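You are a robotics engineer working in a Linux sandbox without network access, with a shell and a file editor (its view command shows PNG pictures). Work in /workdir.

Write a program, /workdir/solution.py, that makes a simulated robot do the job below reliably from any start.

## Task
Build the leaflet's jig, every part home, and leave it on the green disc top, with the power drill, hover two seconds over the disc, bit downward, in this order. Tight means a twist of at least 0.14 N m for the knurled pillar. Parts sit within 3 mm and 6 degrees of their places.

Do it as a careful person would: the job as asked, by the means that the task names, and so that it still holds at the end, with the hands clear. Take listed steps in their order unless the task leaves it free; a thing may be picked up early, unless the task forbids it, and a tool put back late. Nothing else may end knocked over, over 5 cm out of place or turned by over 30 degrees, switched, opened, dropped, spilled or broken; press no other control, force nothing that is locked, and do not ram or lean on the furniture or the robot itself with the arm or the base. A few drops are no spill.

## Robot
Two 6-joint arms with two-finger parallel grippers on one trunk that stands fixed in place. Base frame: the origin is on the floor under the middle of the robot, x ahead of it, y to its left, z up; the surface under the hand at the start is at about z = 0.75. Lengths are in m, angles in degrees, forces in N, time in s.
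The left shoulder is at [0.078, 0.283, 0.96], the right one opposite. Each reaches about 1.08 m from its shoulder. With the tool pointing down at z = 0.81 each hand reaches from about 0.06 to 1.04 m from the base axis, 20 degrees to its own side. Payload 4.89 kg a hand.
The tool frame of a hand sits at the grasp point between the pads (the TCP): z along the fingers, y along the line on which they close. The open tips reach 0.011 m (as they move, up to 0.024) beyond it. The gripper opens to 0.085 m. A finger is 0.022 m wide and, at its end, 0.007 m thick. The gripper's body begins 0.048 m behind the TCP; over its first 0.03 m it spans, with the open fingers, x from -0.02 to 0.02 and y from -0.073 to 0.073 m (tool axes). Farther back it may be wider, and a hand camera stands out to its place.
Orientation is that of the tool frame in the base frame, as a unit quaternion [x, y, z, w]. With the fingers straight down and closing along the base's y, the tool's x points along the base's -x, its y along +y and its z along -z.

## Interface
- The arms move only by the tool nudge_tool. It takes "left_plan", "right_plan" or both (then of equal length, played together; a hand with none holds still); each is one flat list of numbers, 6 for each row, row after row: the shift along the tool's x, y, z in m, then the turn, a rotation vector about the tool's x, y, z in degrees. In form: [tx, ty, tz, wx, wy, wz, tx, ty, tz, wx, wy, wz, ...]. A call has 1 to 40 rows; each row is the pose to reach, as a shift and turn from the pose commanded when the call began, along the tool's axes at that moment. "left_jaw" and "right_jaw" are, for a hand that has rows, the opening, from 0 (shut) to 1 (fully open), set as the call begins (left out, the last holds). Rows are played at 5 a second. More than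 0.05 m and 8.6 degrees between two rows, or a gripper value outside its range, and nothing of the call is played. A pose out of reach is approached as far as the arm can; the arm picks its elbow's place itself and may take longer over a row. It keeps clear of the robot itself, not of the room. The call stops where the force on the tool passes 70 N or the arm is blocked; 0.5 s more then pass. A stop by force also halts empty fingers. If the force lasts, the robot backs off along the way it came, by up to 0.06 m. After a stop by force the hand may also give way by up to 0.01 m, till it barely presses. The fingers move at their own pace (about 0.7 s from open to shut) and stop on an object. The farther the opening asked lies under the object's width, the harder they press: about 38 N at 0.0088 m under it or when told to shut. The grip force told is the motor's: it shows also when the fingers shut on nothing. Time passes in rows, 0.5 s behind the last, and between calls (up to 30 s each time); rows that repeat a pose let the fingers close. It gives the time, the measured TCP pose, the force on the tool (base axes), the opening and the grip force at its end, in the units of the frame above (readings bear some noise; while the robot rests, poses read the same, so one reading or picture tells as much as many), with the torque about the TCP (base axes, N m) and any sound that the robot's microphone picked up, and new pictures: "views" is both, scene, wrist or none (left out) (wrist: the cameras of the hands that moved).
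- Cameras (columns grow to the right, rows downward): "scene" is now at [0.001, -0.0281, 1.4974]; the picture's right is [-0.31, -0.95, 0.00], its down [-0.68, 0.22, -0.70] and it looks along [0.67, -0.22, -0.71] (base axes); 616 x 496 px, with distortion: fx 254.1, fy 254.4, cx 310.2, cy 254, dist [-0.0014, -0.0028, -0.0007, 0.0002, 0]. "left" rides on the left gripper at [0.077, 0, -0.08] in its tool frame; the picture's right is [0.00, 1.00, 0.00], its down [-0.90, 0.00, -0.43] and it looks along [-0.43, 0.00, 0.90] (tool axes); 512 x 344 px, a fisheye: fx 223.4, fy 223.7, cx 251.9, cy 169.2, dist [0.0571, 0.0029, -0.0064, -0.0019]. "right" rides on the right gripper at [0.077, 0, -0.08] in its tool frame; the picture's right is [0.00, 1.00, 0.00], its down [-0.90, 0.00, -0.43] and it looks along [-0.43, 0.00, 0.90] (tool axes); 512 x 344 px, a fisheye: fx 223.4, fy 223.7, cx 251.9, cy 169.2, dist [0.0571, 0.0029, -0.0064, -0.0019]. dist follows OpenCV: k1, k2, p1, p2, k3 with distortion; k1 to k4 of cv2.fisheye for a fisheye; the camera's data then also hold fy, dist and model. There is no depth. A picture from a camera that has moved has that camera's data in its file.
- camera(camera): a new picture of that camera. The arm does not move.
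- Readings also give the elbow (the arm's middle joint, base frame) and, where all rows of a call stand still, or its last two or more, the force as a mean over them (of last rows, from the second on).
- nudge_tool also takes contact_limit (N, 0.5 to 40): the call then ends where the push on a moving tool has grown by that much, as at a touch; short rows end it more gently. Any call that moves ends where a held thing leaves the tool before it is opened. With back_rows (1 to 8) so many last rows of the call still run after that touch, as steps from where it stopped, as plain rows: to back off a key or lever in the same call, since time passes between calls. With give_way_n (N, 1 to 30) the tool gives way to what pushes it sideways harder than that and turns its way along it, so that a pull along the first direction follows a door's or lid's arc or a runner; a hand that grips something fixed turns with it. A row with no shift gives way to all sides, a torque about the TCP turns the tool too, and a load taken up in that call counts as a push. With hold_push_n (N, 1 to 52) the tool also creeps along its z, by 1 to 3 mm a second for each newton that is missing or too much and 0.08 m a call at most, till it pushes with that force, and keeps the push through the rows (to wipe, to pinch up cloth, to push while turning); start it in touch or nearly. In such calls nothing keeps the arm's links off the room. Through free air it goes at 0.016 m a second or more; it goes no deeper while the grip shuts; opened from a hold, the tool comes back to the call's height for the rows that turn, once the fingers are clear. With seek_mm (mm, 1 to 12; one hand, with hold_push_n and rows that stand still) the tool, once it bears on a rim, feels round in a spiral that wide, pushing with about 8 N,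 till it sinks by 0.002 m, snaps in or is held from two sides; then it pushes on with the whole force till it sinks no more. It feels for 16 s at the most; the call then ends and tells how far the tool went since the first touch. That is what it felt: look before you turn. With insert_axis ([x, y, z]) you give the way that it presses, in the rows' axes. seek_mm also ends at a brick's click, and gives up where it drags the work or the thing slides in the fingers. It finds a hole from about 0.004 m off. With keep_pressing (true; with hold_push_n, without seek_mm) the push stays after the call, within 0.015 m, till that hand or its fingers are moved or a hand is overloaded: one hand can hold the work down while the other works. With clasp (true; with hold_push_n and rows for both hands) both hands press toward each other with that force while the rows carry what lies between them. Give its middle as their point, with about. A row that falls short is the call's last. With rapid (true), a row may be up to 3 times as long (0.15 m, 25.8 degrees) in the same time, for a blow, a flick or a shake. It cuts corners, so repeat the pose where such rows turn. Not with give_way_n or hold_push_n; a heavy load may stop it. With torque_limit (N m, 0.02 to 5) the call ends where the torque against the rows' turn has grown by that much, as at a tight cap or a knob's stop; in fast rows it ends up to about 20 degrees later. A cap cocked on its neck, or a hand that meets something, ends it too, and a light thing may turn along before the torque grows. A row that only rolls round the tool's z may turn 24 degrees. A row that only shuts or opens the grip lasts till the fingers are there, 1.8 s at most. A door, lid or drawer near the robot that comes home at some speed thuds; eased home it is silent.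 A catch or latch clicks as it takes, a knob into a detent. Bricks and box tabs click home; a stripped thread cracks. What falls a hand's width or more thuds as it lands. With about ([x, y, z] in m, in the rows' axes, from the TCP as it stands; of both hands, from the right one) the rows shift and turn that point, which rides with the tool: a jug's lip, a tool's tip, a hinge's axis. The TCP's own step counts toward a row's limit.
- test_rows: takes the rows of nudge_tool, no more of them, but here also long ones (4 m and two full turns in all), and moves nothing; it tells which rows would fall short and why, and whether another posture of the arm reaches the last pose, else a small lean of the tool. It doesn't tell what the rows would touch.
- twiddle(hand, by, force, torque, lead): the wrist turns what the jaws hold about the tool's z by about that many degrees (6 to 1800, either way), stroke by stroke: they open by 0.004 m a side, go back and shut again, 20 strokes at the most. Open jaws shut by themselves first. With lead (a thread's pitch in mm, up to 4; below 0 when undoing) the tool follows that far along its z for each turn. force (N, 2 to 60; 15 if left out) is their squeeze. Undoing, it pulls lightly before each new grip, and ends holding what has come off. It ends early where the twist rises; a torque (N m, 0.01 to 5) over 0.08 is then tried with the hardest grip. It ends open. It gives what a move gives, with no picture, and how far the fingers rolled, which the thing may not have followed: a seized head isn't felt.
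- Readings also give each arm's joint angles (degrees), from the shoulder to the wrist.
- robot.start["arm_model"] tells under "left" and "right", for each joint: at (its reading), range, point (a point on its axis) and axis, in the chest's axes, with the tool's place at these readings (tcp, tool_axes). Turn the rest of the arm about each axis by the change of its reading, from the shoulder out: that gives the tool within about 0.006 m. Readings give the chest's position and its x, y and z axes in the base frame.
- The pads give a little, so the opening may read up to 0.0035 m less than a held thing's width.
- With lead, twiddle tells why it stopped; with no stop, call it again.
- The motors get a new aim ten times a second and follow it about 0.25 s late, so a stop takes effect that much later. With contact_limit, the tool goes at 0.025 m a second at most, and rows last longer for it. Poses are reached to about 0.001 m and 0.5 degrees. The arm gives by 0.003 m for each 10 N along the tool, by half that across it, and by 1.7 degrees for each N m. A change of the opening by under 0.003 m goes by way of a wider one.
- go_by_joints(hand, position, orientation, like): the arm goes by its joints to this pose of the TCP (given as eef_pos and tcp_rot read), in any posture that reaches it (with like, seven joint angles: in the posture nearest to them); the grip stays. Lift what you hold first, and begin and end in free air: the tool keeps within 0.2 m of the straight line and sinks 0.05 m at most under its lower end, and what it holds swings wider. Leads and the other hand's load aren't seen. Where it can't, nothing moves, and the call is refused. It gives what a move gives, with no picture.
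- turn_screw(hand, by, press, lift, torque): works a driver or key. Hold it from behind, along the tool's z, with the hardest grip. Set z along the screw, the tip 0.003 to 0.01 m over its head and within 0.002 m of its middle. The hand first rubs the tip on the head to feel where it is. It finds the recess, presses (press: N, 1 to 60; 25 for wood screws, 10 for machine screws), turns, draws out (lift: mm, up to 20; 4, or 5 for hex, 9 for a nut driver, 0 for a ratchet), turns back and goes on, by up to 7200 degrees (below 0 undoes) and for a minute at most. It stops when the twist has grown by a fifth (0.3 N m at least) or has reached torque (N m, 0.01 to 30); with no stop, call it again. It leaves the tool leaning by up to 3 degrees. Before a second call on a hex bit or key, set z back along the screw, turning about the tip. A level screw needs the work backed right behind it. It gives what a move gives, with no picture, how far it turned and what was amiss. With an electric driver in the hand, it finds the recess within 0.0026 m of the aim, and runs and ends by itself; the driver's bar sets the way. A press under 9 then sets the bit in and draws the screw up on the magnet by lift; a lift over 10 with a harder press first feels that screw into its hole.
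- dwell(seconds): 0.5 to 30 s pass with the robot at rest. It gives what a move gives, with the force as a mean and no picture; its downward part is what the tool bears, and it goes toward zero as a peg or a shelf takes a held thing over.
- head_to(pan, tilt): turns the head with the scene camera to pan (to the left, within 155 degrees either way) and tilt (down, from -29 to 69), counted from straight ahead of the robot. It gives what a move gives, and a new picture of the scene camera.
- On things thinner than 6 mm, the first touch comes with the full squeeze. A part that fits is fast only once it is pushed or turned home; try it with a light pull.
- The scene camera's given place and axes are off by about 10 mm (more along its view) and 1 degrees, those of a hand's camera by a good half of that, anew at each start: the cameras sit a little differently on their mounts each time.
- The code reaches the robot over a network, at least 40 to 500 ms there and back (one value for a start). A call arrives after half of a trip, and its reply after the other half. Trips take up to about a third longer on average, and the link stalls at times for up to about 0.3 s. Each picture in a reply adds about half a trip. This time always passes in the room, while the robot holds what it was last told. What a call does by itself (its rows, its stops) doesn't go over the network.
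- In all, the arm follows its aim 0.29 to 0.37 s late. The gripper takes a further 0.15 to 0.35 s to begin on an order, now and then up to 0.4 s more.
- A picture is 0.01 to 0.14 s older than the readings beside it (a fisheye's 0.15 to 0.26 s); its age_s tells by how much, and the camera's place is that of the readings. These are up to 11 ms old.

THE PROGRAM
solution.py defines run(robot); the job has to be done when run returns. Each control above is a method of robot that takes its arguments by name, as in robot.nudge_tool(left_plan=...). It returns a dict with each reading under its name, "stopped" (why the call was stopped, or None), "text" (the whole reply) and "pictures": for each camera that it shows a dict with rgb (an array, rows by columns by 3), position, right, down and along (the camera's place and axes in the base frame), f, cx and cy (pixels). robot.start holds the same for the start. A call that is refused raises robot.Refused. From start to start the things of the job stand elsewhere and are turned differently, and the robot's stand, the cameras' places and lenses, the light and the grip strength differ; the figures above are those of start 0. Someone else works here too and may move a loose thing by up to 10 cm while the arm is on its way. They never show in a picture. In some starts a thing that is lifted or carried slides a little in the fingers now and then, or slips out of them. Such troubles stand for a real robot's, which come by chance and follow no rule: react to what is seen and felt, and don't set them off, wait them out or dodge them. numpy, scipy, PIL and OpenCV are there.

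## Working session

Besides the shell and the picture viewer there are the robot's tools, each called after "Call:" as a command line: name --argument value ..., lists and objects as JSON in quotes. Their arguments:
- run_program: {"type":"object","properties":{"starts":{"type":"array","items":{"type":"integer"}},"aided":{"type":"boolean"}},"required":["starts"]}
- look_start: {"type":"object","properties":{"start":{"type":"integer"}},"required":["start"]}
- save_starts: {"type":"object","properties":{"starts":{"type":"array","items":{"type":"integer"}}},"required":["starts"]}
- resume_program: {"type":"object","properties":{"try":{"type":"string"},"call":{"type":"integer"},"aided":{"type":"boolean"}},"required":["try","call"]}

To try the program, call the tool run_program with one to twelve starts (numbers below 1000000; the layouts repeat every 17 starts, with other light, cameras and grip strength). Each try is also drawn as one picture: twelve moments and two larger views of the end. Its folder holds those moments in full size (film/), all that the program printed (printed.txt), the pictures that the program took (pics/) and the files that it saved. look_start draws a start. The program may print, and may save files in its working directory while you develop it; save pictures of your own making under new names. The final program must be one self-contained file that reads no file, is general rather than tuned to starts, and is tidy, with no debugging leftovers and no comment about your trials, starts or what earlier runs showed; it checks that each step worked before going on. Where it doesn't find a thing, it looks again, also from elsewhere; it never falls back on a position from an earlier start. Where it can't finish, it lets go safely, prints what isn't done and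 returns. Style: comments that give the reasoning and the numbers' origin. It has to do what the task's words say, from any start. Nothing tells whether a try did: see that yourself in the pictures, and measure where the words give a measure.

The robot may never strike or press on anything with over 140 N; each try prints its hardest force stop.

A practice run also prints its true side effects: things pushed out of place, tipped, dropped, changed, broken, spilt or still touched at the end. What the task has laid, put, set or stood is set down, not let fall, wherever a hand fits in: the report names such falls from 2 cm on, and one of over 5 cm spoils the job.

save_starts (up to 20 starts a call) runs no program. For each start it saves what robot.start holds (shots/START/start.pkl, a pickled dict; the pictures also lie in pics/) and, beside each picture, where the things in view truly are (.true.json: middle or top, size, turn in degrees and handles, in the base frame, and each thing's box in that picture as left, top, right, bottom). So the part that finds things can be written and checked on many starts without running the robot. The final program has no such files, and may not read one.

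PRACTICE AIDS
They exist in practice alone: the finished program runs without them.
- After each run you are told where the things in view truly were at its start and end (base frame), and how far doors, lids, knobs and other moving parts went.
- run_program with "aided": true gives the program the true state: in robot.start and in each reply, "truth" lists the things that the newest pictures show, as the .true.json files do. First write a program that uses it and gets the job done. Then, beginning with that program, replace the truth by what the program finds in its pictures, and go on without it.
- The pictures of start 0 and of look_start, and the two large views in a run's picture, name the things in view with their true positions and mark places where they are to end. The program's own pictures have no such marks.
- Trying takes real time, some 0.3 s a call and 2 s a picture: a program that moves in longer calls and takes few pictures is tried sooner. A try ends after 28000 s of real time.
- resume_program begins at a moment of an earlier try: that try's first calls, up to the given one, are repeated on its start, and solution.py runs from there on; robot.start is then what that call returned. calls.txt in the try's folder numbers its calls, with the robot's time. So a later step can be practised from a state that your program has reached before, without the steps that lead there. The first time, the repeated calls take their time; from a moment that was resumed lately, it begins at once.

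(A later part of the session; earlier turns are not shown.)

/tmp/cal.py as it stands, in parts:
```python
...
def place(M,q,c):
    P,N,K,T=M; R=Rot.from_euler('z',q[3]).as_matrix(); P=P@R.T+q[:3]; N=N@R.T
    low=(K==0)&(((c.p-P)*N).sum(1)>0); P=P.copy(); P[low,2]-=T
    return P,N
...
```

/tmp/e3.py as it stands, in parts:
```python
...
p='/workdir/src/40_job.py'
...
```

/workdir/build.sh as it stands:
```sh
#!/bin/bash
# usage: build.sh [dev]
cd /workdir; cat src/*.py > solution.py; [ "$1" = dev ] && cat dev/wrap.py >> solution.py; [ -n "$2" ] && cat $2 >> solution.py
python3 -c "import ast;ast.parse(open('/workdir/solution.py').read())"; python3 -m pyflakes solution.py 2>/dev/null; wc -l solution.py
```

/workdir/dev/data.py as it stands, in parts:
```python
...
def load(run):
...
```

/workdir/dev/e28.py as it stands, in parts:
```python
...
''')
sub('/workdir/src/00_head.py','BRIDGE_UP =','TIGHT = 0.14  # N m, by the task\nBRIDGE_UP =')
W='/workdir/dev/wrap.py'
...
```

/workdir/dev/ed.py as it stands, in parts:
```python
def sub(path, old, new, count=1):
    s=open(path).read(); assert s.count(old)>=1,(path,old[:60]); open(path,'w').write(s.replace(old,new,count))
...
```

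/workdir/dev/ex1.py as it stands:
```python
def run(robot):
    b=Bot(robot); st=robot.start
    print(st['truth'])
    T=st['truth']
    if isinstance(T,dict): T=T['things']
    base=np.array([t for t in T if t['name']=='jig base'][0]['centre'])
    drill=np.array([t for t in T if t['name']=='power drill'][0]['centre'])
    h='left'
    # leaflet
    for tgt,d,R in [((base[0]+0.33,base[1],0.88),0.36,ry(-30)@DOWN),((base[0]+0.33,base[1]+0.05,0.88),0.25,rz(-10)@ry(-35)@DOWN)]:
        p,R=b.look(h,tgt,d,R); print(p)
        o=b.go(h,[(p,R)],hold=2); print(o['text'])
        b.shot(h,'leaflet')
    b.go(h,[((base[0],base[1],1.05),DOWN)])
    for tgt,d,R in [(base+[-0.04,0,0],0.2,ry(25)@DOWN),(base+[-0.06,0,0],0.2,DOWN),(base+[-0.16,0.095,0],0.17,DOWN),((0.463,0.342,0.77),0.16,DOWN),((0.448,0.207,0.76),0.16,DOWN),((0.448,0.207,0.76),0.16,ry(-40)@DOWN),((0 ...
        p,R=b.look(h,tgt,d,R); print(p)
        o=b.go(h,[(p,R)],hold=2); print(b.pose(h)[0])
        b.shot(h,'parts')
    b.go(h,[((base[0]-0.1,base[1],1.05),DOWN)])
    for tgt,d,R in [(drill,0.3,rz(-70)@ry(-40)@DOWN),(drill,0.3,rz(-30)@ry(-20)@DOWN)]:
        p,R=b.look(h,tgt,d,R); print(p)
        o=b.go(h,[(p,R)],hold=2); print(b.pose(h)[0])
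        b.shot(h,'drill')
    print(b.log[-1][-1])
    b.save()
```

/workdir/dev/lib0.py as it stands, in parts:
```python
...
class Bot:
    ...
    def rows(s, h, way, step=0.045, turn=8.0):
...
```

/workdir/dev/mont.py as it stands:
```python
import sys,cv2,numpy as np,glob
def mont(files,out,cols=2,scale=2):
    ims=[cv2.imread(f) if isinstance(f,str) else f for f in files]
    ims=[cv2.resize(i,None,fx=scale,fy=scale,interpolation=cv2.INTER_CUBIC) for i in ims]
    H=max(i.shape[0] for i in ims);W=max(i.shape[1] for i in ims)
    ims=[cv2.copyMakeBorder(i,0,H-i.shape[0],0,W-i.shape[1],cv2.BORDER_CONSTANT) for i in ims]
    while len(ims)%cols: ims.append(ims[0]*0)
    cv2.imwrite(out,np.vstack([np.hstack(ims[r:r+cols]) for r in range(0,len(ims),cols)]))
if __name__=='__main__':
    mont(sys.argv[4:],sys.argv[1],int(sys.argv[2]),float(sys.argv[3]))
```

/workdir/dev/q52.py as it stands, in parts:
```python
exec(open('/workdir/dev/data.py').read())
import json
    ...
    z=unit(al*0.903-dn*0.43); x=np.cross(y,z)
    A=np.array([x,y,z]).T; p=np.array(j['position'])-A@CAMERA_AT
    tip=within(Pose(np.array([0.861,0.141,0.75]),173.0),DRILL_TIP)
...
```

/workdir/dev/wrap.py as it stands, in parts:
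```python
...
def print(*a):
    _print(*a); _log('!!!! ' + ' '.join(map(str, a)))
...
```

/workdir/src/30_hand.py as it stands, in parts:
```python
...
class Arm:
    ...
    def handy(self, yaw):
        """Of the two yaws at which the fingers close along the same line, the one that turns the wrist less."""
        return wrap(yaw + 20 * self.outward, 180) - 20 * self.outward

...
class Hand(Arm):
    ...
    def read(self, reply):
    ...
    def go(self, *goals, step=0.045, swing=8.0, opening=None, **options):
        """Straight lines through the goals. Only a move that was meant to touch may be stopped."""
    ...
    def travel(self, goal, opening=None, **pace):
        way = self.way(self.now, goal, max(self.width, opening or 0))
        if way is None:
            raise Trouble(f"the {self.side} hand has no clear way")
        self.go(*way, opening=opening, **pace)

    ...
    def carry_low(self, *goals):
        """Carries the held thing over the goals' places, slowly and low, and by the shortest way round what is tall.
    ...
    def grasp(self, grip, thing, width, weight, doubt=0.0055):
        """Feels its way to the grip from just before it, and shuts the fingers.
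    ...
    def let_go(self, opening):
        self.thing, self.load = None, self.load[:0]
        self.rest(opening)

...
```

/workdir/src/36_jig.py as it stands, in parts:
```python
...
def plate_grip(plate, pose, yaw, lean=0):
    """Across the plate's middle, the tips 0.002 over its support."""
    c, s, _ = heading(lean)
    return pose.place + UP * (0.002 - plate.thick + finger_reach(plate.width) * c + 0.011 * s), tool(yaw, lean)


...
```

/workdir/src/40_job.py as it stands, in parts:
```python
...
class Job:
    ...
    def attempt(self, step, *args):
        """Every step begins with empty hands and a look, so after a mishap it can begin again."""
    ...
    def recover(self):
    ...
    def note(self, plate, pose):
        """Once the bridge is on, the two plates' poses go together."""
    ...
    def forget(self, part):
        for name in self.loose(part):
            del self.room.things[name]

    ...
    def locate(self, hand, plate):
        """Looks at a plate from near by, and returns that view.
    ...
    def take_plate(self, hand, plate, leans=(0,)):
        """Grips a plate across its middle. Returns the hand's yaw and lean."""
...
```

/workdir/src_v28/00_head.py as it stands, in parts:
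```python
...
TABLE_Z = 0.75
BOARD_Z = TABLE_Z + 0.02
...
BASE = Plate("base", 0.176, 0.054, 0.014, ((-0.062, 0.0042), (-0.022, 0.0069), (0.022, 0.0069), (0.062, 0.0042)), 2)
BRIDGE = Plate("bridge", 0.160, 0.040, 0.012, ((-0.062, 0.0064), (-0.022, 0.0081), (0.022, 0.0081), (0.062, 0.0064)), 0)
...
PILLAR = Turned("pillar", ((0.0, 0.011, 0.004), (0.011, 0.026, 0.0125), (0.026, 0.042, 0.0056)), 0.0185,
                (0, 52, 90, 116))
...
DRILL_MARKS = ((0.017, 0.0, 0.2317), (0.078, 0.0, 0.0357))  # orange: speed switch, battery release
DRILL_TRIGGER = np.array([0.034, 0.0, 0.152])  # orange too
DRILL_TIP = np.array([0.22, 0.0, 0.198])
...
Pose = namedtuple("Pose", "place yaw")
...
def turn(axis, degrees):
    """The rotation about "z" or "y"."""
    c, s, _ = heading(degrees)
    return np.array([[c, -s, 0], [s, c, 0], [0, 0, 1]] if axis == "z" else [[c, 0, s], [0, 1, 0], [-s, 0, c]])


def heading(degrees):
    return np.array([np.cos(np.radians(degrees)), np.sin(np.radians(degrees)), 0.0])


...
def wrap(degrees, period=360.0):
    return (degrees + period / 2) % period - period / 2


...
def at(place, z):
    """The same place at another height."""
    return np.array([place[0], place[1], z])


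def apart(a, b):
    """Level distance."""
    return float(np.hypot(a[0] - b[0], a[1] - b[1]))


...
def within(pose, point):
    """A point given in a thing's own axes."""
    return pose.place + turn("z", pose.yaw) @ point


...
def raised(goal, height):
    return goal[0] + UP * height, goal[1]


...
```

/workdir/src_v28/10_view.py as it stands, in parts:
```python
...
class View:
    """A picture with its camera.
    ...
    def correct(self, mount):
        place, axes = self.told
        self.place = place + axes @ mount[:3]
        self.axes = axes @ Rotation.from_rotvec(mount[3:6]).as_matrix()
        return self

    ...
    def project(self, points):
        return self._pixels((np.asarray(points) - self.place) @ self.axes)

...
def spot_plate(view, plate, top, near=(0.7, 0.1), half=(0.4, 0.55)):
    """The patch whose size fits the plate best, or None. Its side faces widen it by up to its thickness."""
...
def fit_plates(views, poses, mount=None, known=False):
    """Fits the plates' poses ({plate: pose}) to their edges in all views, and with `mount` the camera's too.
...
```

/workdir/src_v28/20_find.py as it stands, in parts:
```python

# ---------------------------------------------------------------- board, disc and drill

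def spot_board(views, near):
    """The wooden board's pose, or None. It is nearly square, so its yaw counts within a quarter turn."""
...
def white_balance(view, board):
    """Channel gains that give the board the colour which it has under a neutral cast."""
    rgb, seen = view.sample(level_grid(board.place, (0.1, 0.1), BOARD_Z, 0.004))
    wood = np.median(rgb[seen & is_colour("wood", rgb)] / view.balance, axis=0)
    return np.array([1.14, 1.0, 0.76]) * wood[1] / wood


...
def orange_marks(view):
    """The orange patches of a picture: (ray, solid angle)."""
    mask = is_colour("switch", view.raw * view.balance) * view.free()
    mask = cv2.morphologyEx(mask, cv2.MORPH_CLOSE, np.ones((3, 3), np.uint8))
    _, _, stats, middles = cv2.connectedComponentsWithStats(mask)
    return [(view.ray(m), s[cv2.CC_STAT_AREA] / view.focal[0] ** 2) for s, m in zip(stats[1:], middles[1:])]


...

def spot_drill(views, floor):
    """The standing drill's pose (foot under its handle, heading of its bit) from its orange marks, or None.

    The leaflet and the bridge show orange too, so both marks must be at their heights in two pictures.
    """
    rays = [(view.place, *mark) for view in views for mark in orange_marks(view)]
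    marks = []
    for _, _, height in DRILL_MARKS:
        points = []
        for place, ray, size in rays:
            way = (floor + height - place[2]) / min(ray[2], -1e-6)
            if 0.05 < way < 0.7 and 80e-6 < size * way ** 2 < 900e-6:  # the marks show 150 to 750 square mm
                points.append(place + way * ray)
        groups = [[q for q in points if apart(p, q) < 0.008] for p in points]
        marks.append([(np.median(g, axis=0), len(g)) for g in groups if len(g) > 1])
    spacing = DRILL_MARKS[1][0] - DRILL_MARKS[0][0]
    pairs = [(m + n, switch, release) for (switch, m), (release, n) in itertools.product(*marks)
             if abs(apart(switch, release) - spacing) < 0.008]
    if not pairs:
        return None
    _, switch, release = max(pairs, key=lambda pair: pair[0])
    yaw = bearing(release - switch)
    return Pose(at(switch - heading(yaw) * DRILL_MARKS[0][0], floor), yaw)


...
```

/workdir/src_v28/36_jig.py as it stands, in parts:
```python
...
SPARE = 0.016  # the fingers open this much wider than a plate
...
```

```bash
cd /workdir && cat > dev/q53.py <<'E'
exec(open('/workdir/dev/data.py').read())
import json
TR={}
for s in range(17):
    for f in glob.glob(f'/workdir/shots/{s}/pics/*.true.json'):
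        for t in json.load(open(f))['things']:
            if t['name']=='power drill': TR[s]=Pose(at(t['centre'],0.75),t['yaw'])
def view(f):
    j=json.load(open(f[:-3]+'json')); j['rgb']=cv2.imread(f)[...,::-1].copy(); return View(j)
out={}
for d in sorted(glob.glob('/workdir/runs/*')):
    n=int(os.path.basename(d)[:3]); s=int(d.split('start')[1])
    if n not in (32,33,34,35,36,37,40): continue
    fs=sorted(glob.glob(d+'/pics/*_left.png'))[1:]
    vs=[view(f) for f in fs[:8]]
    try:
        first=vs[:5]
        poses={p:next(filter(None,(spot_plate(v,p,BOARD_Z+p.thick) for v in first))) for p in (BASE,BRIDGE)}
        poses,m1,sh=fit_plates(first,poses,np.zeros(6),False)
        near=(poses[BASE].place+poses[BRIDGE].place)/2
        board=spot_board(first,near); bal=white_balance(first[1],board)
        for v in vs: v.balance=bal; v.correct(m1)
        a=spot_drill(first,TABLE_Z)
        poses,m2,sh=fit_plates(vs[:7],poses,m1,False)
        for v in vs: v.correct(m2)
        b=spot_drill(first,TABLE_Z); c=spot_drill(vs[:7],TABLE_Z)
    except Exception as e: print(d,'ERR',repr(e)); continue
    T=TR[s%17]
    def err(p): return 'none' if p is None else f"{wrap(p.yaw-T.yaw):5.1f} foot {apart(p.place,T.place)*1000:3.0f} tip {apart(within(p,DRILL_TIP),within(T,DRILL_TIP))*1000:3.0f}"
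    print(os.path.basename(d),s%17,'|',err(a),'|',err(b),'|',err(c),flush=True)
    out[d]=(m1,m2,bal,fs[:8],T)
pickle.dump(out,open('/workdir/dev/q53.pkl','wb'))
E
time python3 dev/q53.py
```

```text
/workdir/runs/032_start78 ERR StopIteration()
/workdir/runs/032_start79 ERR StopIteration()
/workdir/runs/032_start80 ERR StopIteration()
/workdir/runs/032_start81 ERR StopIteration()
/workdir/runs/032_start82 ERR StopIteration()
/workdir/runs/032_start83 ERR StopIteration()
/workdir/runs/032_start84 ERR StopIteration()
/workdir/runs/032_start85 ERR StopIteration()
/workdir/runs/032_start86 ERR StopIteration()
/workdir/runs/032_start88 ERR StopIteration()
/workdir/runs/032_start90 ERR StopIteration()
/workdir/runs/032_start93 ERR StopIteration()
/workdir/runs/033_start61 ERR StopIteration()
/workdir/runs/033_start63 ERR StopIteration()
/workdir/runs/033_start65 ERR StopIteration()
/workdir/runs/033_start67 ERR StopIteration()
/workdir/runs/033_start80 ERR StopIteration()
/workdir/runs/033_start82 ERR StopIteration()
/workdir/runs/033_start83 ERR StopIteration()
/workdir/runs/033_start85 ERR StopIteration()
/workdir/runs/034_start65 ERR StopIteration()
/workdir/runs/034_start68 ERR StopIteration()
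/workdir/runs/034_start70 ERR StopIteration()
/workdir/runs/034_start71 ERR StopIteration()
/workdir/runs/034_start72 ERR StopIteration()
/workdir/runs/034_start73 ERR StopIteration()
/workdir/runs/034_start76 ERR StopIteration()
/workdir/runs/034_start83 ERR StopIteration()
/workdir/runs/035_start65 ERR StopIteration()
/workdir/runs/035_start74 ERR StopIteration()
/workdir/runs/035_start75 ERR StopIteration()
/workdir/runs/035_start76 ERR StopIteration()
/workdir/runs/035_start77 ERR StopIteration()
/workdir/runs/035_start87 ERR StopIteration()
/workdir/runs/036_start112 ERR StopIteration()
/workdir/runs/036_start113 ERR StopIteration()
/workdir/runs/036_start114 ERR StopIteration()
/workdir/runs/036_start115 ERR StopIteration()
/workdir/runs/036_start116 ERR StopIteration()
/workdir/runs/036_start117 ERR StopIteration()
/workdir/runs/036_start118 ERR StopIteration()
/workdir/runs/036_start119 ERR StopIteration()
/workdir/runs/036_start120 ERR StopIteration()
/workdir/runs/036_start121 ERR StopIteration()
/workdir/runs/036_start122 ERR StopIteration()
/workdir/runs/036_start123 ERR StopIteration()
037_start124 5 |  -0.5 foot   3 tip   2 |  -0.6 foot   1 tip   2 |  -0.6 foot   1 tip   2
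037_start125 6 |  -1.3 foot   2 tip   6 |  -1.4 foot   1 tip   6 |  -1.6 foot   1 tip   7
037_start126 7 |  -3.1 foot   1 tip  13 |  -3.4 foot   1 tip  13 |  -3.4 foot   1 tip  13
037_start127 8 |  -0.6 foot   2 tip   1 |  -0.9 foot   2 tip   3 |  -0.9 foot   2 tip   3
037_start128 9 |  -0.5 foot   2 tip   1 |  -0.9 foot   2 tip   1 |  -0.9 foot   2 tip   1
037_start129 10 |  -0.6 foot   2 tip   2 |   0.1 foot   1 tip   1 |   0.1 foot   1 tip   1
037_start130 11 |  -0.5 foot   2 tip   1 |  -0.6 foot   3 tip   2 |  -0.9 foot   3 tip   2
037_start131 12 |  -0.6 foot   2 tip   1 |  -0.7 foot   2 tip   1 |  -0.7 foot   2 tip   1
037_start132 13 |  -0.3 foot   2 tip   3 |  -0.7 foot   3 tip   5 |  -0.7 foot   3 tip   5
037_start133 14 |  -0.5 foot   1 tip   2 |  -0.3 foot   1 tip   3 |  -0.3 foot   1 tip   3
037_start134 15 |  -1.3 foot   2 tip   5 |  -1.4 foot   1 tip   5 |  -1.4 foot   1 tip   5
037_start135 16 |  -1.6 foot   2 tip   4 |  -2.6 foot   4 tip   8 |  -2.6 foot   4 tip   8
040_start136 0 |  13.7 foot   5 tip  47 |  12.6 foot   5 tip  43 |  -2.4 foot   1 tip  10
040_start137 1 |  -0.7 foot   2 tip   1 |  -0.9 foot   3 tip   1 |  -1.0 foot   3 tip   2
040_start138 2 |  -0.0 foot   1 tip   1 |  -0.6 foot   1 tip   2 |  -0.8 foot   1 tip   2
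040_start139 3 |  -1.1 foot   1 tip   4 |  -1.2 foot   0 tip   4 |  -1.6 foot   0 tip   6
040_start140 4 |   0.3 foot   1 tip   2 |   0.1 foot   1 tip   2 |   0.1 foot   1 tip   2
040_start141 5 |  -0.5 foot   1 tip   2 |  -0.6 foot   2 tip   3 |  -0.6 foot   2 tip   3
040_start142 6 |  -1.2 foot   2 tip   5 |  -1.3 foot   1 tip   5 |  -1.4 foot   1 tip   6
040_start143 7 |  -2.2 foot   1 tip   9 |  -2.9 foot   0 tip  11 |  -2.9 foot   0 tip  11
040_start144 8 |  -0.5 foot   3 tip   4 |  -0.5 foot   3 tip   4 |  -0.5 foot   3 tip   4
040_start145 9 |  -1.1 foot   2 tip   3 |  -1.1 foot   1 tip   4 |  -1.1 foot   1 tip   4
040_start146 10 |   9.9 foot   3 tip  35 |   9.5 foot   3 tip  33 |  -1.4 foot   0 tip   5
040_start147 11 |   0.1 foot   3 tip   3 |  -0.3 foot   2 tip   1 |  -0.3 foot   2 tip   1
real	0m28.716s
user	0m38.539s
sys	0m0.518s
```

```bash
cd /workdir && ls runs/036_start112/pics | head -5; ls runs/033_start61/pics | wc -l; for r in runs/0[23]*; do echo -n "$(basename $r):$(ls $r/pics 2>/dev/null| wc -l) "; done; cat > dev/q54.py <<'E'
exec(open('/workdir/dev/data.py').read())
import json
def view(f):
    j=json.load(open(f[:-3]+'json')); j['rgb']=cv2.imread(f)[...,::-1].copy(); return View(j)
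D=pickle.load(open('/workdir/dev/q53.pkl','rb')); rows=[]
for name in sys.argv[1:]:
    m1,m2,bal,fs,T=D['/workdir/runs/'+name]; ims=[]
    for f in fs[:5]:
        v=view(f); v.balance=bal; v.correct(m1); im=cv2.imread(f)
        for ray,size in orange_marks(v):
            for k,(x,y,h) in enumerate(DRILL_MARKS):
                way=(TABLE_Z+h-v.place[2])/min(ray[2],-1e-6); p=v.place+way*ray
                e=(p-within(T,DRILL_MARKS[k]))@turn('z',T.yaw)
                if np.linalg.norm(e)<0.04: print(name,os.path.basename(f)[:3],k,np.round(e[:2]*1000),round(size*way**2*1e6))
            cv2.circle(im,tuple(int(c) for c in v.project(v.place+ray)),1,(255,0,0),-1)
        c=v.project(within(T,(0.05,0,0.15))).astype(int); im=cv2.copyMakeBorder(im,150,150,150,150,0)
        c=np.clip(c,-50,(560,390))
        ims.append(cv2.resize(im[c[1]+70:c[1]+230,c[0]+70:c[0]+230],None,fx=2,fy=2))
    rows.append(np.hstack(ims))
cv2.imwrite('/workdir/pics/m.png',np.vstack(rows))
E
echo; python3 dev/q54.py 040_start136 040_start146 037_start126
```

```text
0
020_start25:0 020_start31:0 020_start38:0 020_start5:0 021_start12:0 021_start31:0 021_start38:0 021_start5:0 022_start13:0 022_start14:0 022_start15:0 022_start16:0 022_start34:0 022_start35:0 022_start41:0 022_start42:0 023_start37:0 023_start40:0 023_start48:0 024_start40:0 024_start48:0 025_start37:0 025_start40:0 025_start48:0 026_start43:0 026_start44:0 026_start45:0 026_start51:0 026_start53:0 026_start54:0 026_start55:0 026_start57:0 027_start44:0 027_start46:0 027_start47:0 027_start49:0 027_start50:0 027_start52:0 027_start56:0 027_start58:0 028_start45:0 028_start50:0 028_start55:0 028_start58:0 029_start102:0 029_start103:0 029_start104:0 029_start105:0 029_start106:0 029_start107:0 029_start108:0 029_start109:0 029_start110:0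 029_start111:0 030_start60:0 030_start61:0 030_start62:0 030_start63:0 030_start64:0 030_start65:0 031_start66:0 031_start67:0 031_start68:0 031_start69:0 031_start70:0 031_start71:0 031_start72:0 031_start73:0 032_start78:0 032_start79:0 032_start80:0 032_start81:0 032_start82:0 032_start83:0 032_start84:0 032_start85:0 032_start86:0 032_start88:0 032_start90:0 032_start93:0 033_start61:0 033_start63:0 033_start65:0 033_start67:0 033_start80:0 033_start82:0 033_start83:0 033_start85:0 034_start65:0 034_start68:0 034_start70:0 034_start71:0 034_start72:0 034_start73:0 034_start76:0 034_start83:0 035_start65:0 035_start74:0 035_start75:0 035_start76:0 035_start77:0 035_start87:0 036_start112:0 036_start113:0 036_start114:0 036_start115:0 036_start116:0 036_start117:0 036_start118:0 036_start119:0 036_start120:0 036_start121:0 036_start122:0 036_start123:0 037_start124:174 037_start125:734 037_start126:158 037_start127:138 037_start128:162 037_start129:116 037_start130:116 037_start131:116 037_start132:122 037_start133:156 037_start134:132 037_start135:130 038_start125:56 039_start124:146 039_start125:134 039_start128:202 039_start134:158 
040_start136 009 1 [ 4. -3.] 576
040_start136 011 1 [-2. 14.] 150
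040_start136 011 1 [ -1. -11.] 424
040_start136 013 1 [-0. -3.] 777
040_start136 016 1 [ 1. 13.] 114
040_start136 016 0 [ 1. -0.] 228
040_start136 018 1 [-0. -2.] 424
040_start136 018 0 [ 1. -2.] 279
040_start146 009 1 [ 3. 19.] 89
040_start146 011 1 [ 2. -0.] 984
040_start146 014 1 [ 2. -1.] 858
040_start146 016 1 [ 2. 11.] 342
040_start146 016 1 [  2. -15.] 215
040_start146 016 0 [1. 0.] 212
040_start146 019 1 [ 3. -1.] 728
040_start146 019 0 [1. 1.] 259
037_start126 009 1 [ 0. -2.] 824
037_start126 011 1 [ -1. -11.] 439
037_start126 013 1 [-1. -3.] 885
037_start126 016 1 [ 0. -3.] 686
037_start126 016 0 [-1. -2.] 225
037_start126 016 0 [-11.  34.] 6
037_start126 016 0 [-18.  22.] 3
037_start126 018 1 [ 1. -7.] 398
037_start126 018 0 [-1. -1.] 279ls: cannot access 'runs/036_start112/pics': No such file or directory
ls: cannot access 'runs/033_start61/pics': No such file or directory
```

View /workdir/pics/m.png

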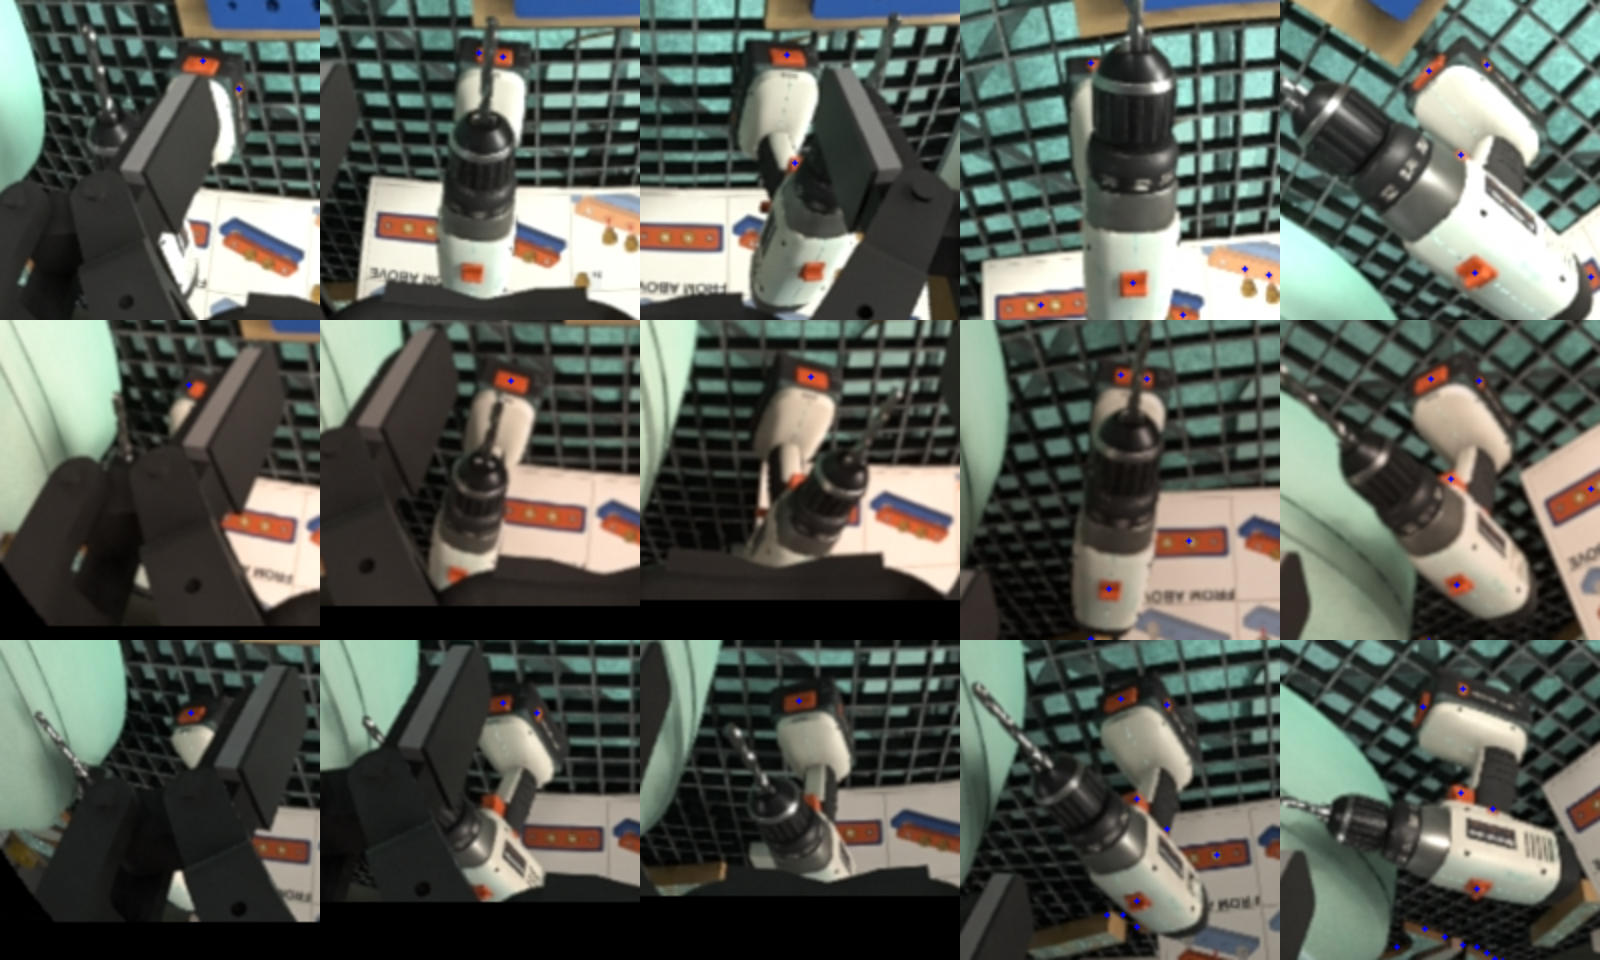

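```bash
cd /workdir && cat > /tmp/e.py <<'E'
import sys; sys.path.insert(0,'/workdir/dev')
from ed import sub
sub('/workdir/src/20_find.py','''    The leaflet and the bridge show orange too, so both marks must be at their heights in two pictures.
    """
    rays = [(view.place, *mark) for view in views for mark in orange_marks(view)]
    marks = []
    for _, _, height in DRILL_MARKS:
        points = []
        for place, ray, size in rays:
            way = (floor + height - place[2]) / min(ray[2], -1e-6)
            if 0.05 < way < 0.7 and 80e-6 < size * way ** 2 < 900e-6:  # the marks show 150 to 750 square mm
                points.append(place + way * ray)
        groups = [[q for q in points if apart(p, q) < 0.008] for p in points]
        marks.append([(np.median(g, axis=0), len(g)) for g in groups if len(g) > 1])
''','''    The leaflet and the bridge show orange too, so both marks must be at their heights in two pictures.
    The bit or a finger may hide a part of a mark and so shift its middle: the more of it shows, the more it counts.
    """
    rays = [(view.place, *mark) for view in views for mark in orange_marks(view)]
    marks = []
    for (_, _, height), area in zip(DRILL_MARKS, MARK_AREAS):
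        sights = []
        for place, ray, size in rays:
            way = (floor + height - place[2]) / min(ray[2], -1e-6)
            share = size * way ** 2 / area
            if 0.05 < way < 0.7 and 0.35 < share < 2:
                sights.append((*place + way * ray, min(share, 1) ** 2))
        groups = [np.array([other for other in sights if apart(sight, other) < 0.008]) for sight in sights]
        marks.append([(np.average(g[:, :3], 0, g[:, 3]), g[:, 3].sum()) for g in groups if len(g) > 1])
''')
sub('/workdir/src/00_head.py','''DRILL_TRIGGER =''','''MARK_AREAS = (250e-6, 750e-6)  # as they show from above and before the drill
DRILL_TRIGGER =''')
E
python3 /tmp/e.py; sed -i 's/if n not in (32,33,34,35,36,37,40)/if n not in (37,39,40)/' dev/q53.py; python3 dev/q53.py
cat > dev/q55.py <<'E'
# every later look at the drill: old against new spot_drill, on the pictures that the run took
exec(open('/workdir/dev/data.py').read())
import json,re
new=spot_drill
src=open('/workdir/src_v28/20_find.py').read(); exec(src[src.index('def spot_drill'):src.index('# ------',src.index('def spot_drill'))]); old=spot_drill
def view(f):
    j=json.load(open(f[:-3]+'json')); j['rgb']=cv2.imread(f)[...,::-1].copy(); return View(j)
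D=pickle.load(open('/workdir/dev/q53.pkl','rb')); AR=[[],[]]
for d,(m1,m2,bal,fs,T) in D.items():
    al=sorted(glob.glob(d+'/pics/*_left.png'))[9:]; groups=[]
    for f in al:
        j=json.load(open(f[:-3]+'json')); n=int(os.path.basename(f).split('_')[0])
        if j['along'][2]>-0.75 and j['position'][2]>1.0:
            if groups and n-groups[-1][-1][0]<=3: groups[-1].append((n,f))
            else: groups.append([(n,f)])
    line=os.path.basename(d)
    for g in groups:
        vs=[view(f) for n,f in g]
        for v in vs: v.balance=bal; v.correct(m2)
        res=[]
        for fn in (old,new):
            r=next(((k,p) for k in range(2,len(vs)+1) for fl in (TABLE_Z,BOARD_Z) if (p:=fn(vs[:k],fl)) and (fl==TABLE_Z)==(apart(p.place,T.place)<0.06)),None); res.append(r)
        if not res[0] and not res[1]: line+=f' | {len(vs)} none'; continue
        ref=T if apart((res[0] or res[1])[1].place,T.place)<0.06 else (res[0] or res[1])[1]
        line+=f" | {'T' if ref is T else 'o'} "+' '.join('NONE' if not r else f"{r[0]}:{wrap(r[1].yaw-ref.yaw):4.1f}" for r in res)
        for v in vs:
            for ray,size in orange_marks(v):
                for k,(x,y,h) in enumerate(DRILL_MARKS):
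                    way=(ref.place[2]+h-v.place[2])/min(ray[2],-1e-6)
                    if apart(v.place+way*ray,within(ref,DRILL_MARKS[k]))<0.006: AR[k].append(size*way**2*1e6)
    print(line)
for a in AR: print(np.percentile(a,(0,2,10,50,90,100)).round())
E
python3 dev/q55.py
```

```text
037_start124 5 |  -0.6 foot   3 tip   2 |  -0.5 foot   1 tip   1 |  -0.5 foot   1 tip   1
037_start125 6 |  -0.4 foot   2 tip   3 |  -1.2 foot   1 tip   6 |  -2.2 foot   1 tip   9
037_start126 7 |  -2.7 foot   1 tip  11 |  -3.2 foot   1 tip  13 |  -3.2 foot   1 tip  13
037_start127 8 |  -0.6 foot   2 tip   1 |  -0.8 foot   2 tip   3 |  -0.7 foot   2 tip   2
037_start128 9 |  -0.4 foot   2 tip   1 |  -0.8 foot   2 tip   1 |  -0.8 foot   2 tip   1
037_start129 10 |   0.5 foot   2 tip   3 |   0.4 foot   1 tip   2 |   0.4 foot   1 tip   2
037_start130 11 |  -0.3 foot   2 tip   1 |  -0.8 foot   3 tip   2 |  -1.9 foot   3 tip   5
037_start131 12 |   0.7 foot   1 tip   4 |   0.1 foot   2 tip   2 |   0.1 foot   2 tip   2
037_start132 13 |  -0.2 foot   2 tip   3 |  -0.6 foot   3 tip   5 |  -0.5 foot   3 tip   5
037_start133 14 |  -0.6 foot   1 tip   3 |  -0.7 foot   1 tip   4 |  -0.7 foot   1 tip   4
037_start134 15 |  -1.1 foot   2 tip   4 |  -1.5 foot   1 tip   5 |  -1.5 foot   1 tip   5
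037_start135 16 |  -1.9 foot   2 tip   5 |  -2.5 foot   4 tip   8 |  -2.5 foot   4 tip   8
039_start124 5 |  -0.7 foot   3 tip   3 |  -0.6 foot   1 tip   2 |  -0.6 foot   1 tip   2
039_start125 6 |  -0.4 foot   2 tip   3 |  -1.6 foot   0 tip   7 |  -2.7 foot   0 tip  10
039_start128 9 |  -0.3 foot   2 tip   1 |  -0.9 foot   2 tip   1 |  -1.9 foot   3 tip   5
039_start134 15 |  -1.1 foot   3 tip   4 |  -1.3 foot   2 tip   4 |  -1.3 foot   2 tip   4
040_start136 0 |  -1.3 foot   1 tip   6 |  -1.8 foot   1 tip   8 |  -2.5 foot   1 tip  10
040_start137 1 |  -0.7 foot   2 tip   1 |  -1.0 foot   3 tip   2 |  -2.2 foot   3 tip   6
040_start138 2 |  -0.3 foot   1 tip   2 |  -0.7 foot   1 tip   2 |  -1.2 foot   1 tip   4
040_start139 3 |  -0.2 foot   1 tip   1 |  -0.7 foot   0 tip   3 |  -1.6 foot   0 tip   6
040_start140 4 |   1.0 foot   1 tip   5 |   0.6 foot   1 tip   3 |   0.3 foot   1 tip   2
040_start141 5 |  -0.4 foot   1 tip   1 |  -0.6 foot   2 tip   4 |  -0.6 foot   2 tip   4
040_start142 6 |  -1.0 foot   2 tip   5 |  -1.0 foot   1 tip   5 |  -1.9 foot   1 tip   8
040_start143 7 |  -2.2 foot   1 tip   9 |  -2.8 foot   0 tip  11 |  -2.8 foot   0 tip  11
040_start144 8 |  -0.4 foot   3 tip   4 |  -0.6 foot   3 tip   4 |  -0.5 foot   3 tip   4
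040_start145 9 |  -0.8 foot   2 tip   2 |  -1.1 foot   1 tip   3 |  -1.1 foot   1 tip   3
040_start146 10 |  -1.1 foot   1 tip   3 |  -1.2 foot   0 tip   4 |  -2.6 foot   1 tip   9
040_start147 11 |   0.8 foot   2 tip   5 |   0.1 foot   2 tip   3 |  -0.9 foot   2 tip   1
037_start124 | T 2: 0.0 2:-0.1 | o 2: 0.0 2:-0.0 | o 2: 0.0 2:-0.0
037_start125
037_start126 | o 2: 0.0 2:-0.1
037_start127 | T 3:-0.9 3:-1.3 | o 2: 0.0 2: 0.0 | o 2: 0.0 2: 0.0
037_start128 | T 2:-0.0 2:-0.3 | o 2: 0.0 2: 0.0 | o 2: 0.0 2:-0.0
037_start129 | T 2:-0.3 2:-0.3 | o 2: 0.0 2:-0.0 | o 2: 0.0 2:-0.0
037_start130 | T 2:-0.3 2:-0.3 | o 2: 0.0 2: 0.0 | o 2: 0.0 2: 0.0
037_start131 | T 2:-1.4 2:-1.3 | o 2: 0.0 2:-0.0 | o 2: 0.0 2:-0.0
037_start132 | T 2:-0.2 2:-0.2 | o 2: 0.0 2: 0.0 | o 2: 0.0 2: 0.0
037_start133 | T 2:-0.6 2:-0.6 | o 2: 0.0 2:-0.0 | o 2: 0.0 2: 0.0
037_start134 | T 2:-1.2 2:-1.2 | o 2: 0.0 2: 0.0 | o 2: 0.0 2: 0.0
037_start135 | T 2:-1.4 2:-1.4 | o 2: 0.0 2: 0.0 | o 2: 0.0 2: 0.0
039_start124 | T 2:-0.9 2:-1.1 | o 2: 0.0 2: 0.0 | o 2: 0.0 2:-0.0
039_start125 | T 2:-0.9 2:-0.9 | o 2: 0.0 2: 0.0 | o 2: 0.0 2: 0.0
039_start128 | T 2:-0.3 2:-0.6 | o 2: 0.0 2: 0.0 | o 2: 0.0 2:-0.0
039_start134 | T 2:-1.5 2:-1.4 | o 2: 0.0 2: 0.0 | o 2: 0.0 2:-0.0
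040_start136 | T 3:-17.8 3:-17.4 | o 2: 0.0 2: 0.0 | o 2: 0.0 2:-0.0
040_start137 | T 2:-0.5 2:-0.5 | o 2: 0.0 2: 0.0 | o 2: 0.0 2: 0.0
040_start138 | T 2:-0.4 2:-0.4 | o 2: 0.0 2:-0.0 | o 2: 0.0 2:-0.0
040_start139 | T 2:-0.6 2:-0.6 | o 2: 0.0 2:-0.0 | o 2: 0.0 2:-0.0
040_start140 | o 2: 0.0 2: 0.0
040_start141
040_start142 | T 2:-1.0 2:-1.0 | o 2: 0.0 2: 0.0 | o 2: 0.0 2:-1.0
040_start143 | o 2: 0.0 2:-0.4
040_start144 | T 3:-0.8 3:-1.1 | o 2: 0.0 2: 0.0 | o 2: 0.0 2:-0.0
040_start145 | T 2: 0.2 2:-0.1 | o 2: 0.0 2:-0.0 | o 2: 0.0 2:-0.0
040_start146 | T 2:-1.6 2:-1.6 | o 2: 0.0 2:-0.0 | o 2: 0.0 2:-0.0
040_start147 | T 2:-0.3 2:-0.3 | o 2: 0.0 2:-0.0 | o 2: 0.0 2: 0.0
[178. 188. 231. 242. 253. 258.]
[361. 484. 536. 577. 615. 767.]
```

```bash
cd /workdir && cat dev/wrap.py && grep -n "HOOK_WIDTH" -B2 -A45 src/36_jig.py | sed -n 1,90p
```

```text
# ==== development logging (not part of the final program)
import pickle as _pickle, sys as _sys, time as _time, traceback as _tb
_SHARES = []
_LOG, _VIEWS, _TRUTH, _ERR = [], [], {}, []
def _r(v, n=4): return np.round(np.asarray(v, float), n).tolist()
def _who():
    names = [f.name for f in _tb.extract_stack() if f.name not in ('<module>', '<listcomp>', '<genexpr>', 'run', '_run', 'attempt', '_who', '_log') and not f.name.startswith('_')]
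    return '/'.join(names[-5:])
def _log(s): _LOG.append(s)
def _truth(o):
    for t in o.get('truth') or []:
        if 'centre' not in t or 'tilt' not in t or 'disc' in t['name']: continue
        seen = _TRUTH.setdefault(t['name'], [])
        key = (*t['centre'], t['yaw'] if 'jig' in t['name'] or 'power' in t['name'] else 0, t['tilt'])
        if key not in seen[-3:]:
            seen.append(key); _log(f"        TRUE {t['name']} {t['centre']} yaw {t['yaw']} tilt {t['tilt']}")
_play, _look = Hand.play, Hand.look
def _play2(self, rows, opening=None, **k):
    meant = self.aim[0] + self.aim[1] @ rows[-1][:3]
    out = _play(self, rows, opening, **k); o = self.reply
    if not out and 'hold_push_n' not in k: _ERR.append((np.linalg.norm(rows[-1][:3]), *(self.place - meant)))
    known = ('time_s', 'left_', 'right_', 'chest', 'head pan', 'left joints', 'right joints', 'truth')
    extra = [l[:200] for l in o['text'].split('\n') if l and not l.startswith(known)]
    tilt = np.degrees(np.arccos(np.clip(-self.axes[2, 2], -1, 1)))
    _log(f"{o['time_s']:.1f} {self.side[0]} {_who()} n={len(rows)} {'' if opening is None else round(opening,3)}{k or ''} p={_r(self.place)} yaw={bearing(self.axes[:,1])-90:.1f} lean={tilt:.1f} F={_r(self.force,1)} T={o[self.side+'_ft_torque']} w={self.width} g={o[self.side+'_grasp_force']} {extra or ''}")
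    return out
def _look2(self):
    o = self.robot.camera(camera=self.side)
    _VIEWS.append(dict(who=_who(), side=self.side, pic=o['pictures'][self.side], mount=self.mount, balance=self.balance, width=self.width, place=self.place, axes=self.axes, truth=o.get('truth'), time=o.get('time_s')))
    _log(f"      view {len(_VIEWS)-1} {_who()}"); _truth(o)
    return View(o['pictures'][self.side], self.mount, self.balance, self.width)
Hand.play, Hand.look = _play2, _look2
def _spy(name, show):
    f = globals()[name]
    def _g(*a, **k):
        out = f(*a, **k)
        if name == 'fit_plates' and len(a) < 3: _SHARES.append(round(float(out[2]), 2)); return out
        _log(f"      {name} {show(out)} {_SHARES or ''}"); _SHARES.clear(); return out
    globals()[name] = _g
_pose = lambda p: p and f"{_r(p.place)} {p.yaw:.1f}"
_spy('fit_plates', lambda o: f"{[(p.name, _pose(q)) for p, q in o[0].items()]} {_r(o[1]) or ''} share {o[2]:.2f}")
_spy('fit_part', lambda o: f"{_r(o[0].middle)} tilt {tilt_of(o[0].axis):.0f} az {bearing(o[0].axis):.0f} {_r(o[1], 2)}")
_spy('match_plate', _pose); _spy('shows_mark', str)
_spy('spot_drill', _pose); _spy('spot_board', _pose)
_spy('spot_disc', lambda o: f"{_r(o[0])} {o[1]:.2f}")
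_spy('spot_parts', lambda o: [_r(p[:2], 3) for p in o[:4]])
_scores = PartSight.scores
def _scores2(self, lie, shifts):
    out = _scores(self, lie, shifts)
    who = _sys._getframe(1).f_code.co_name
    if who in ('approach_part', 'height_over_seat'): _log(f"      score {who} {out.max():.2f}")
    return out
PartSight.scores = _scores2
_over_seat = Job.over_seat
def _over_seat2(self, *a, **k):
    out = _over_seat(self, *a, **k); _log(f"      over_seat {out if out is None else round(out * 1000, 2)}"); return out
Job.over_seat = _over_seat2
_tighten = Job.tighten
def _tighten2(self, grip):
    n = len(_LOG); out = _tighten(self, grip)
    _log(f"      TIGHT {out} " + ' '.join(l.split('T=')[1].split(']')[0].split(', ')[2] for l in _LOG[n:] if ' n=1 ' in l)); return out
Job.tighten = _tighten2
_rwu = Job.note_face
def _rwu2(self, view):
    p = mottling(view, self.plates[BRIDGE]); _log(f"      face {p @ self.top_face:.2f} {p[::-1] @ self.top_face:.2f}"); return _rwu(self, view)
Job.note_face = _rwu2
_attempt = Job.attempt
def _attempt2(self, step, *a):
    t = max(self.left.reply['time_s'], self.right.reply['time_s'])
    _log(f"==== {step.__name__} {a} t={t}")
    _STATES.append((step.__name__, repr(a), t, _CALLS[0], repr(_plain({k: v for k, v in vars(self).items() if k not in ('robot', 'left', 'right', 'room')})), repr(_plain(vars(self.room))),
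        [repr(_plain({k: v for k, v in vars(h).items() if k not in ('robot', 'room', 'reply')})) for h in (self.left, self.right)]))
    return _attempt(self, step, *a)
_STATES, _CALLS = [], [0]
class _Code(str):
    def __repr__(self): return str(self)
def _plain(v):
    for n in ('BASE', 'BRIDGE', 'PILLAR', 'BUSH'):
        if v is globals()[n]: return _Code(n)
    if isinstance(v, np.ndarray): return _Code(f"np.array({v.tolist()}).reshape({v.shape})")
    if isinstance(v, np.generic): return v.item()
    if hasattr(v, '_fields'): return _Code(f"{type(v).__name__}(*{[_plain(x) for x in v]!r})")
    if isinstance(v, dict): return {_plain(k): _plain(x) for k, x in v.items()}
    if isinstance(v, (list, tuple, set)): return type(v)(_plain(x) for x in v)
    return v
class _Counting:
    def __init__(self, robot): self._r = robot
    def __getattr__(self, n):
        f = getattr(self._r, n)
        if n in ('start', 'Refused'): return f
        def g(**k):
            _CALLS[0] += 1; o = f(**k)
            if n == 'dwell':
                for c in ('scene', 'right'):
                    q = self._r.camera(camera=c)
                    for t in q.get('truth') or []:
                        if 'drill' in t['name'] and 'bush' not in t['name']: _log(f"        HOVER {t['name']} {t.get('centre')} yaw {t.get('yaw')} tilt {t.get('tilt')}")
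            return o
        return g
Job.attempt = _attempt2
_print = print
def print(*a):
    _print(*a); _log('!!!! ' + ' '.join(map(str, a)))
_run = run
def run(robot):
    try: _run(_Counting(robot))
    finally:
        np.save('err.npy', np.array(_ERR)); open('log.txt', 'w').write('\n'.join(_LOG) + '\n'); _pickle.dump(_VIEWS, open('views.pkl', 'wb')); _pickle.dump(_STATES, open('states.pkl', 'wb'))
5-STROKE = 165  # degrees a stroke: within the last joint's range, and the camera stays off the drill's side
6-SPARE = 0.016  # the fingers open this much wider than a plate
7:HOOK_WIDTH = 0.037  # the fingertips are then as far apart as the bridge's middle holes
8-LEANS = (0, 10, 20)  # of the hand that takes the jig to the disc: leaning gains reach
9-
10-
11-def grip_height(part):
12-    """Of the TCP over the part's foot: the tips end 0.002 over the gripped step's lower edge."""
13-    return part.steps[1][0] + 0.002 + TIPS
14-
15-
16-def plan_part_grip(arm, part, lie, skip):
17-    """The clearest grip from above on a standing part, and the opening for it; or None."""
18-    place = lie.middle + UP * (grip_height(part) - part.middle)
19-    for opening in (0.046, 0.034):
20-        def gap(yaw):
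21-            return min(arm.gap([(place + UP * 0.05, tool(yaw)), (place, tool(yaw))], opening, skip), 0.015)
22-        yaw = max((0, -30, 30, -60, 60, -90, 90), key=gap)
23-        if gap(yaw) > 0.002:
24-            return (place, tool(yaw)), opening
25-    return None
26-
27-
28-def fingertips(point, axes):
29-    """A grip with the tips 0.004 past the point, so that at any lean they stay within 0.012 under it."""
30-    return point - axes[:, 2] * (TIPS - 0.004), axes
31-
32-
33-def ways_to_move(part, lie):
34-    """Fingertip grips, the best first: (grip, width, the hand's yaw and flip, the lean, height and yaws to end at).
35-
36-    The hand leans toward the part's foot to take it and the other way to stand it, by about half of the tilt
37-    each time. Where that can't be done at once, the part is first laid on its side, across the arm's line.
38-    """
39-    tilt = tilt_of(lie.axis)
40-    yaws = [bearing(-lie.axis)] if 9 < tilt < 171 else range(0, 360, 45)
41-    point = lie.middle + UP * max(0.0125 - extent(part, lie.axis), 0)
42-    for spin, (end, height, ends), off, flip, yaw in itertools.product(
43-            (0, 14, -14), ((0, part.middle, range(0, 360, 30)), (90, 0.0125, (-60, 60))),
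44-            (0, 10, -10, 20, -20, 30, -30, 45, -45), (180, 0), yaws):
45-        if abs(tilt - end) / 2 + abs(off) < 66:  # the part is round, so the grip may be spun round its axis
46-            axes = Rotation.from_rotvec(lie.axis * spin, degrees=True).as_matrix() @ tool(yaw, (tilt - end) / 2 + off)
47-            yield (fingertips(point, axes @ turn("z", flip)), 2 * part.steps[1][2], yaw, flip,
48-                   (end - tilt) / 2 + off, height, ends)
49-    # With no room beside its flanks, it is taken by its ends or askew; the fingers then turn it as they shut.
50-    for lean, off, flip in itertools.product((0, 20, -20, 35, -35), (0, 15, -15, 30, -30, 45, -45, 60, -60, 75, -75),
51-                                             (0, 180)):
52-        line = heading(yaws[0] + off)
--
125-    """
126-    facing = bearing(-shift) + wrap(bridge.yaw + 90 - bearing(-shift), 180)
127:    corner = np.array([0.011, 0, finger_reach(HOOK_WIDTH)])
128-    goals = [(bridge.place - tool(yaw, 25) @ corner, tool(yaw, 25) @ turn("z", flip))
129-             for yaw in (facing, facing + 180) for flip in (0, 180)]
130-    return max(goals, key=lambda goal: min(arm.gap([raised(goal, 0.05), goal, (goal[0] + shift, goal[1])],
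131:                                                   HOOK_WIDTH, ("bridge", "board"), slack=0.008), 0.008))
132-
133-
134-def turning_over(pose, yaw):
135-    """Goals that turn the bridge end over end where it lies, from the grip to the last.
136-
137-    Held 0.014 from one end, it is swung 20 degrees past upright. Then the other end bears on the board, and it
138-    pivots between the pads as the hand comes down on an arc round that end.
139-    """
140-    def goal(along, height, lean):
141-        axes = tool(yaw, lean)
142-        point = pose.place + heading(yaw) * along + UP * (height - BRIDGE.thick)
143-        return point - axes[:, 2] * (finger_reach(BRIDGE.width) - 0.004), axes
144-
145-    half, lever = BRIDGE.length / 2, BRIDGE.length - 0.014
146-    ends = half - lever, lever * heading(70)[0] - half
147-    up = [goal(np.interp(a, (0, 110), ends), 0.013 + lever * heading(a)[1], 50 - a) for a in range(0, 111, 10)]
148-    down = [goal(lever * heading(a)[0] - half, 0.005 + lever * heading(a)[1], min(10 - a, 0))
149-            for a in range(70, -1, -7)]
150-    return up + down
151-
152-
153-def plan_turning(arm, board):
154-    """The roomiest place on the board for that: (clearance, the bridge's pose, the goals)."""
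155-    plans, skip = [], ("board", "table")
156-    for x, y, off, flip in itertools.product((-0.08, -0.06, -0.035, -0.02), (0.04, 0, -0.04), (0, 20, -20), (0, 180)):
157-        pose = Pose(within(board, (x, y, BRIDGE.thick)), arm.handy(board.yaw - 90 + off))
158-        way = turning_over(pose, pose.yaw + flip)
159-        gap = min(arm.gap([backed(way[0], 0.05)] + way, BRIDGE.width + SPARE, skip, np.zeros((0, 4)), 0.008),
160-                  arm.room.gap(balls_of(pose, PLATE_SHAPE[BRIDGE]), skip))
161-        plans.append((gap, pose, way))
162-    return max(plans, key=lambda plan: min(plan[0], 0.03))
163-
164-
165-def plan_strokes(arm, hole):
```

```bash
cd /workdir && cat > dev/x_bridge3.py <<'E'
def _awkward(job, aside, along, yaw_off):
    hand, base = job.left, job.plates[BASE]
    if job.bridged:
        grip = plate_grip(BRIDGE, job.plates[BRIDGE], hand.handy(base.yaw))
        hand.travel(raised(grip, 0.05), BRIDGE.width + SPARE); hand.go(raised(grip, 0.02), step=0.02)
        job.bridged = False; job.note(BASE, base); job.note(BRIDGE, job.plates[BRIDGE])
        hand.grasp(grip, "bridge", BRIDGE.width, 3)
        hand.go(raised(hand.now, 0.035), step=0.008)
    else:
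        job.locate(hand, BASE); base = job.plates[BASE]
        job.take_plate(hand, BRIDGE)
    n = heading(base.yaw + 90); n = n * -np.sign(n[0])
    pose = Pose(at(base.place + n * aside + heading(base.yaw) * along, BOARD_Z + BRIDGE.thick), base.yaw + yaw_off)
    hand.carry_low(plate_grip(BRIDGE, pose, hand.handy(base.yaw) + yaw_off))
    hand.lost = hand.thing, hand.place
    hand.let_go(BRIDGE.width + SPARE)
    job.recover()
def _run(robot):
    global TRIES
    job = Job(robot)
    rng = np.random.default_rng(int(abs(sum(robot.start['left_eef_pos'])) * 1e4))
    job.attempt(job.survey); job.attempt(job.fit_pillar, 0); job.attempt(job.fit_pillar, 3)
    job.forget(PILLAR)
    TRIES = 5
    for lo, hi in ((0.032, 0.046), (0.018, 0.034), (0.006, 0.02)):
        case = round(rng.uniform(lo, hi), 3), round(rng.uniform(-0.01, 0.01), 3), round(rng.uniform(-3, 3))
        print('CASE', case)
        try: _awkward(job, *case)
        except Trouble as e: print('inject', e); job.recover()
        if not job.attempt(job.fit_bridge): print('FAILED'); break
    job.attempt(job.clear_hands)
E
./build.sh dev dev/x_bridge3.py; df -h /workdir | tail -1
```

```text
2170 solution.py
/dev/vda        252G  6.1G   76G   8% /
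```

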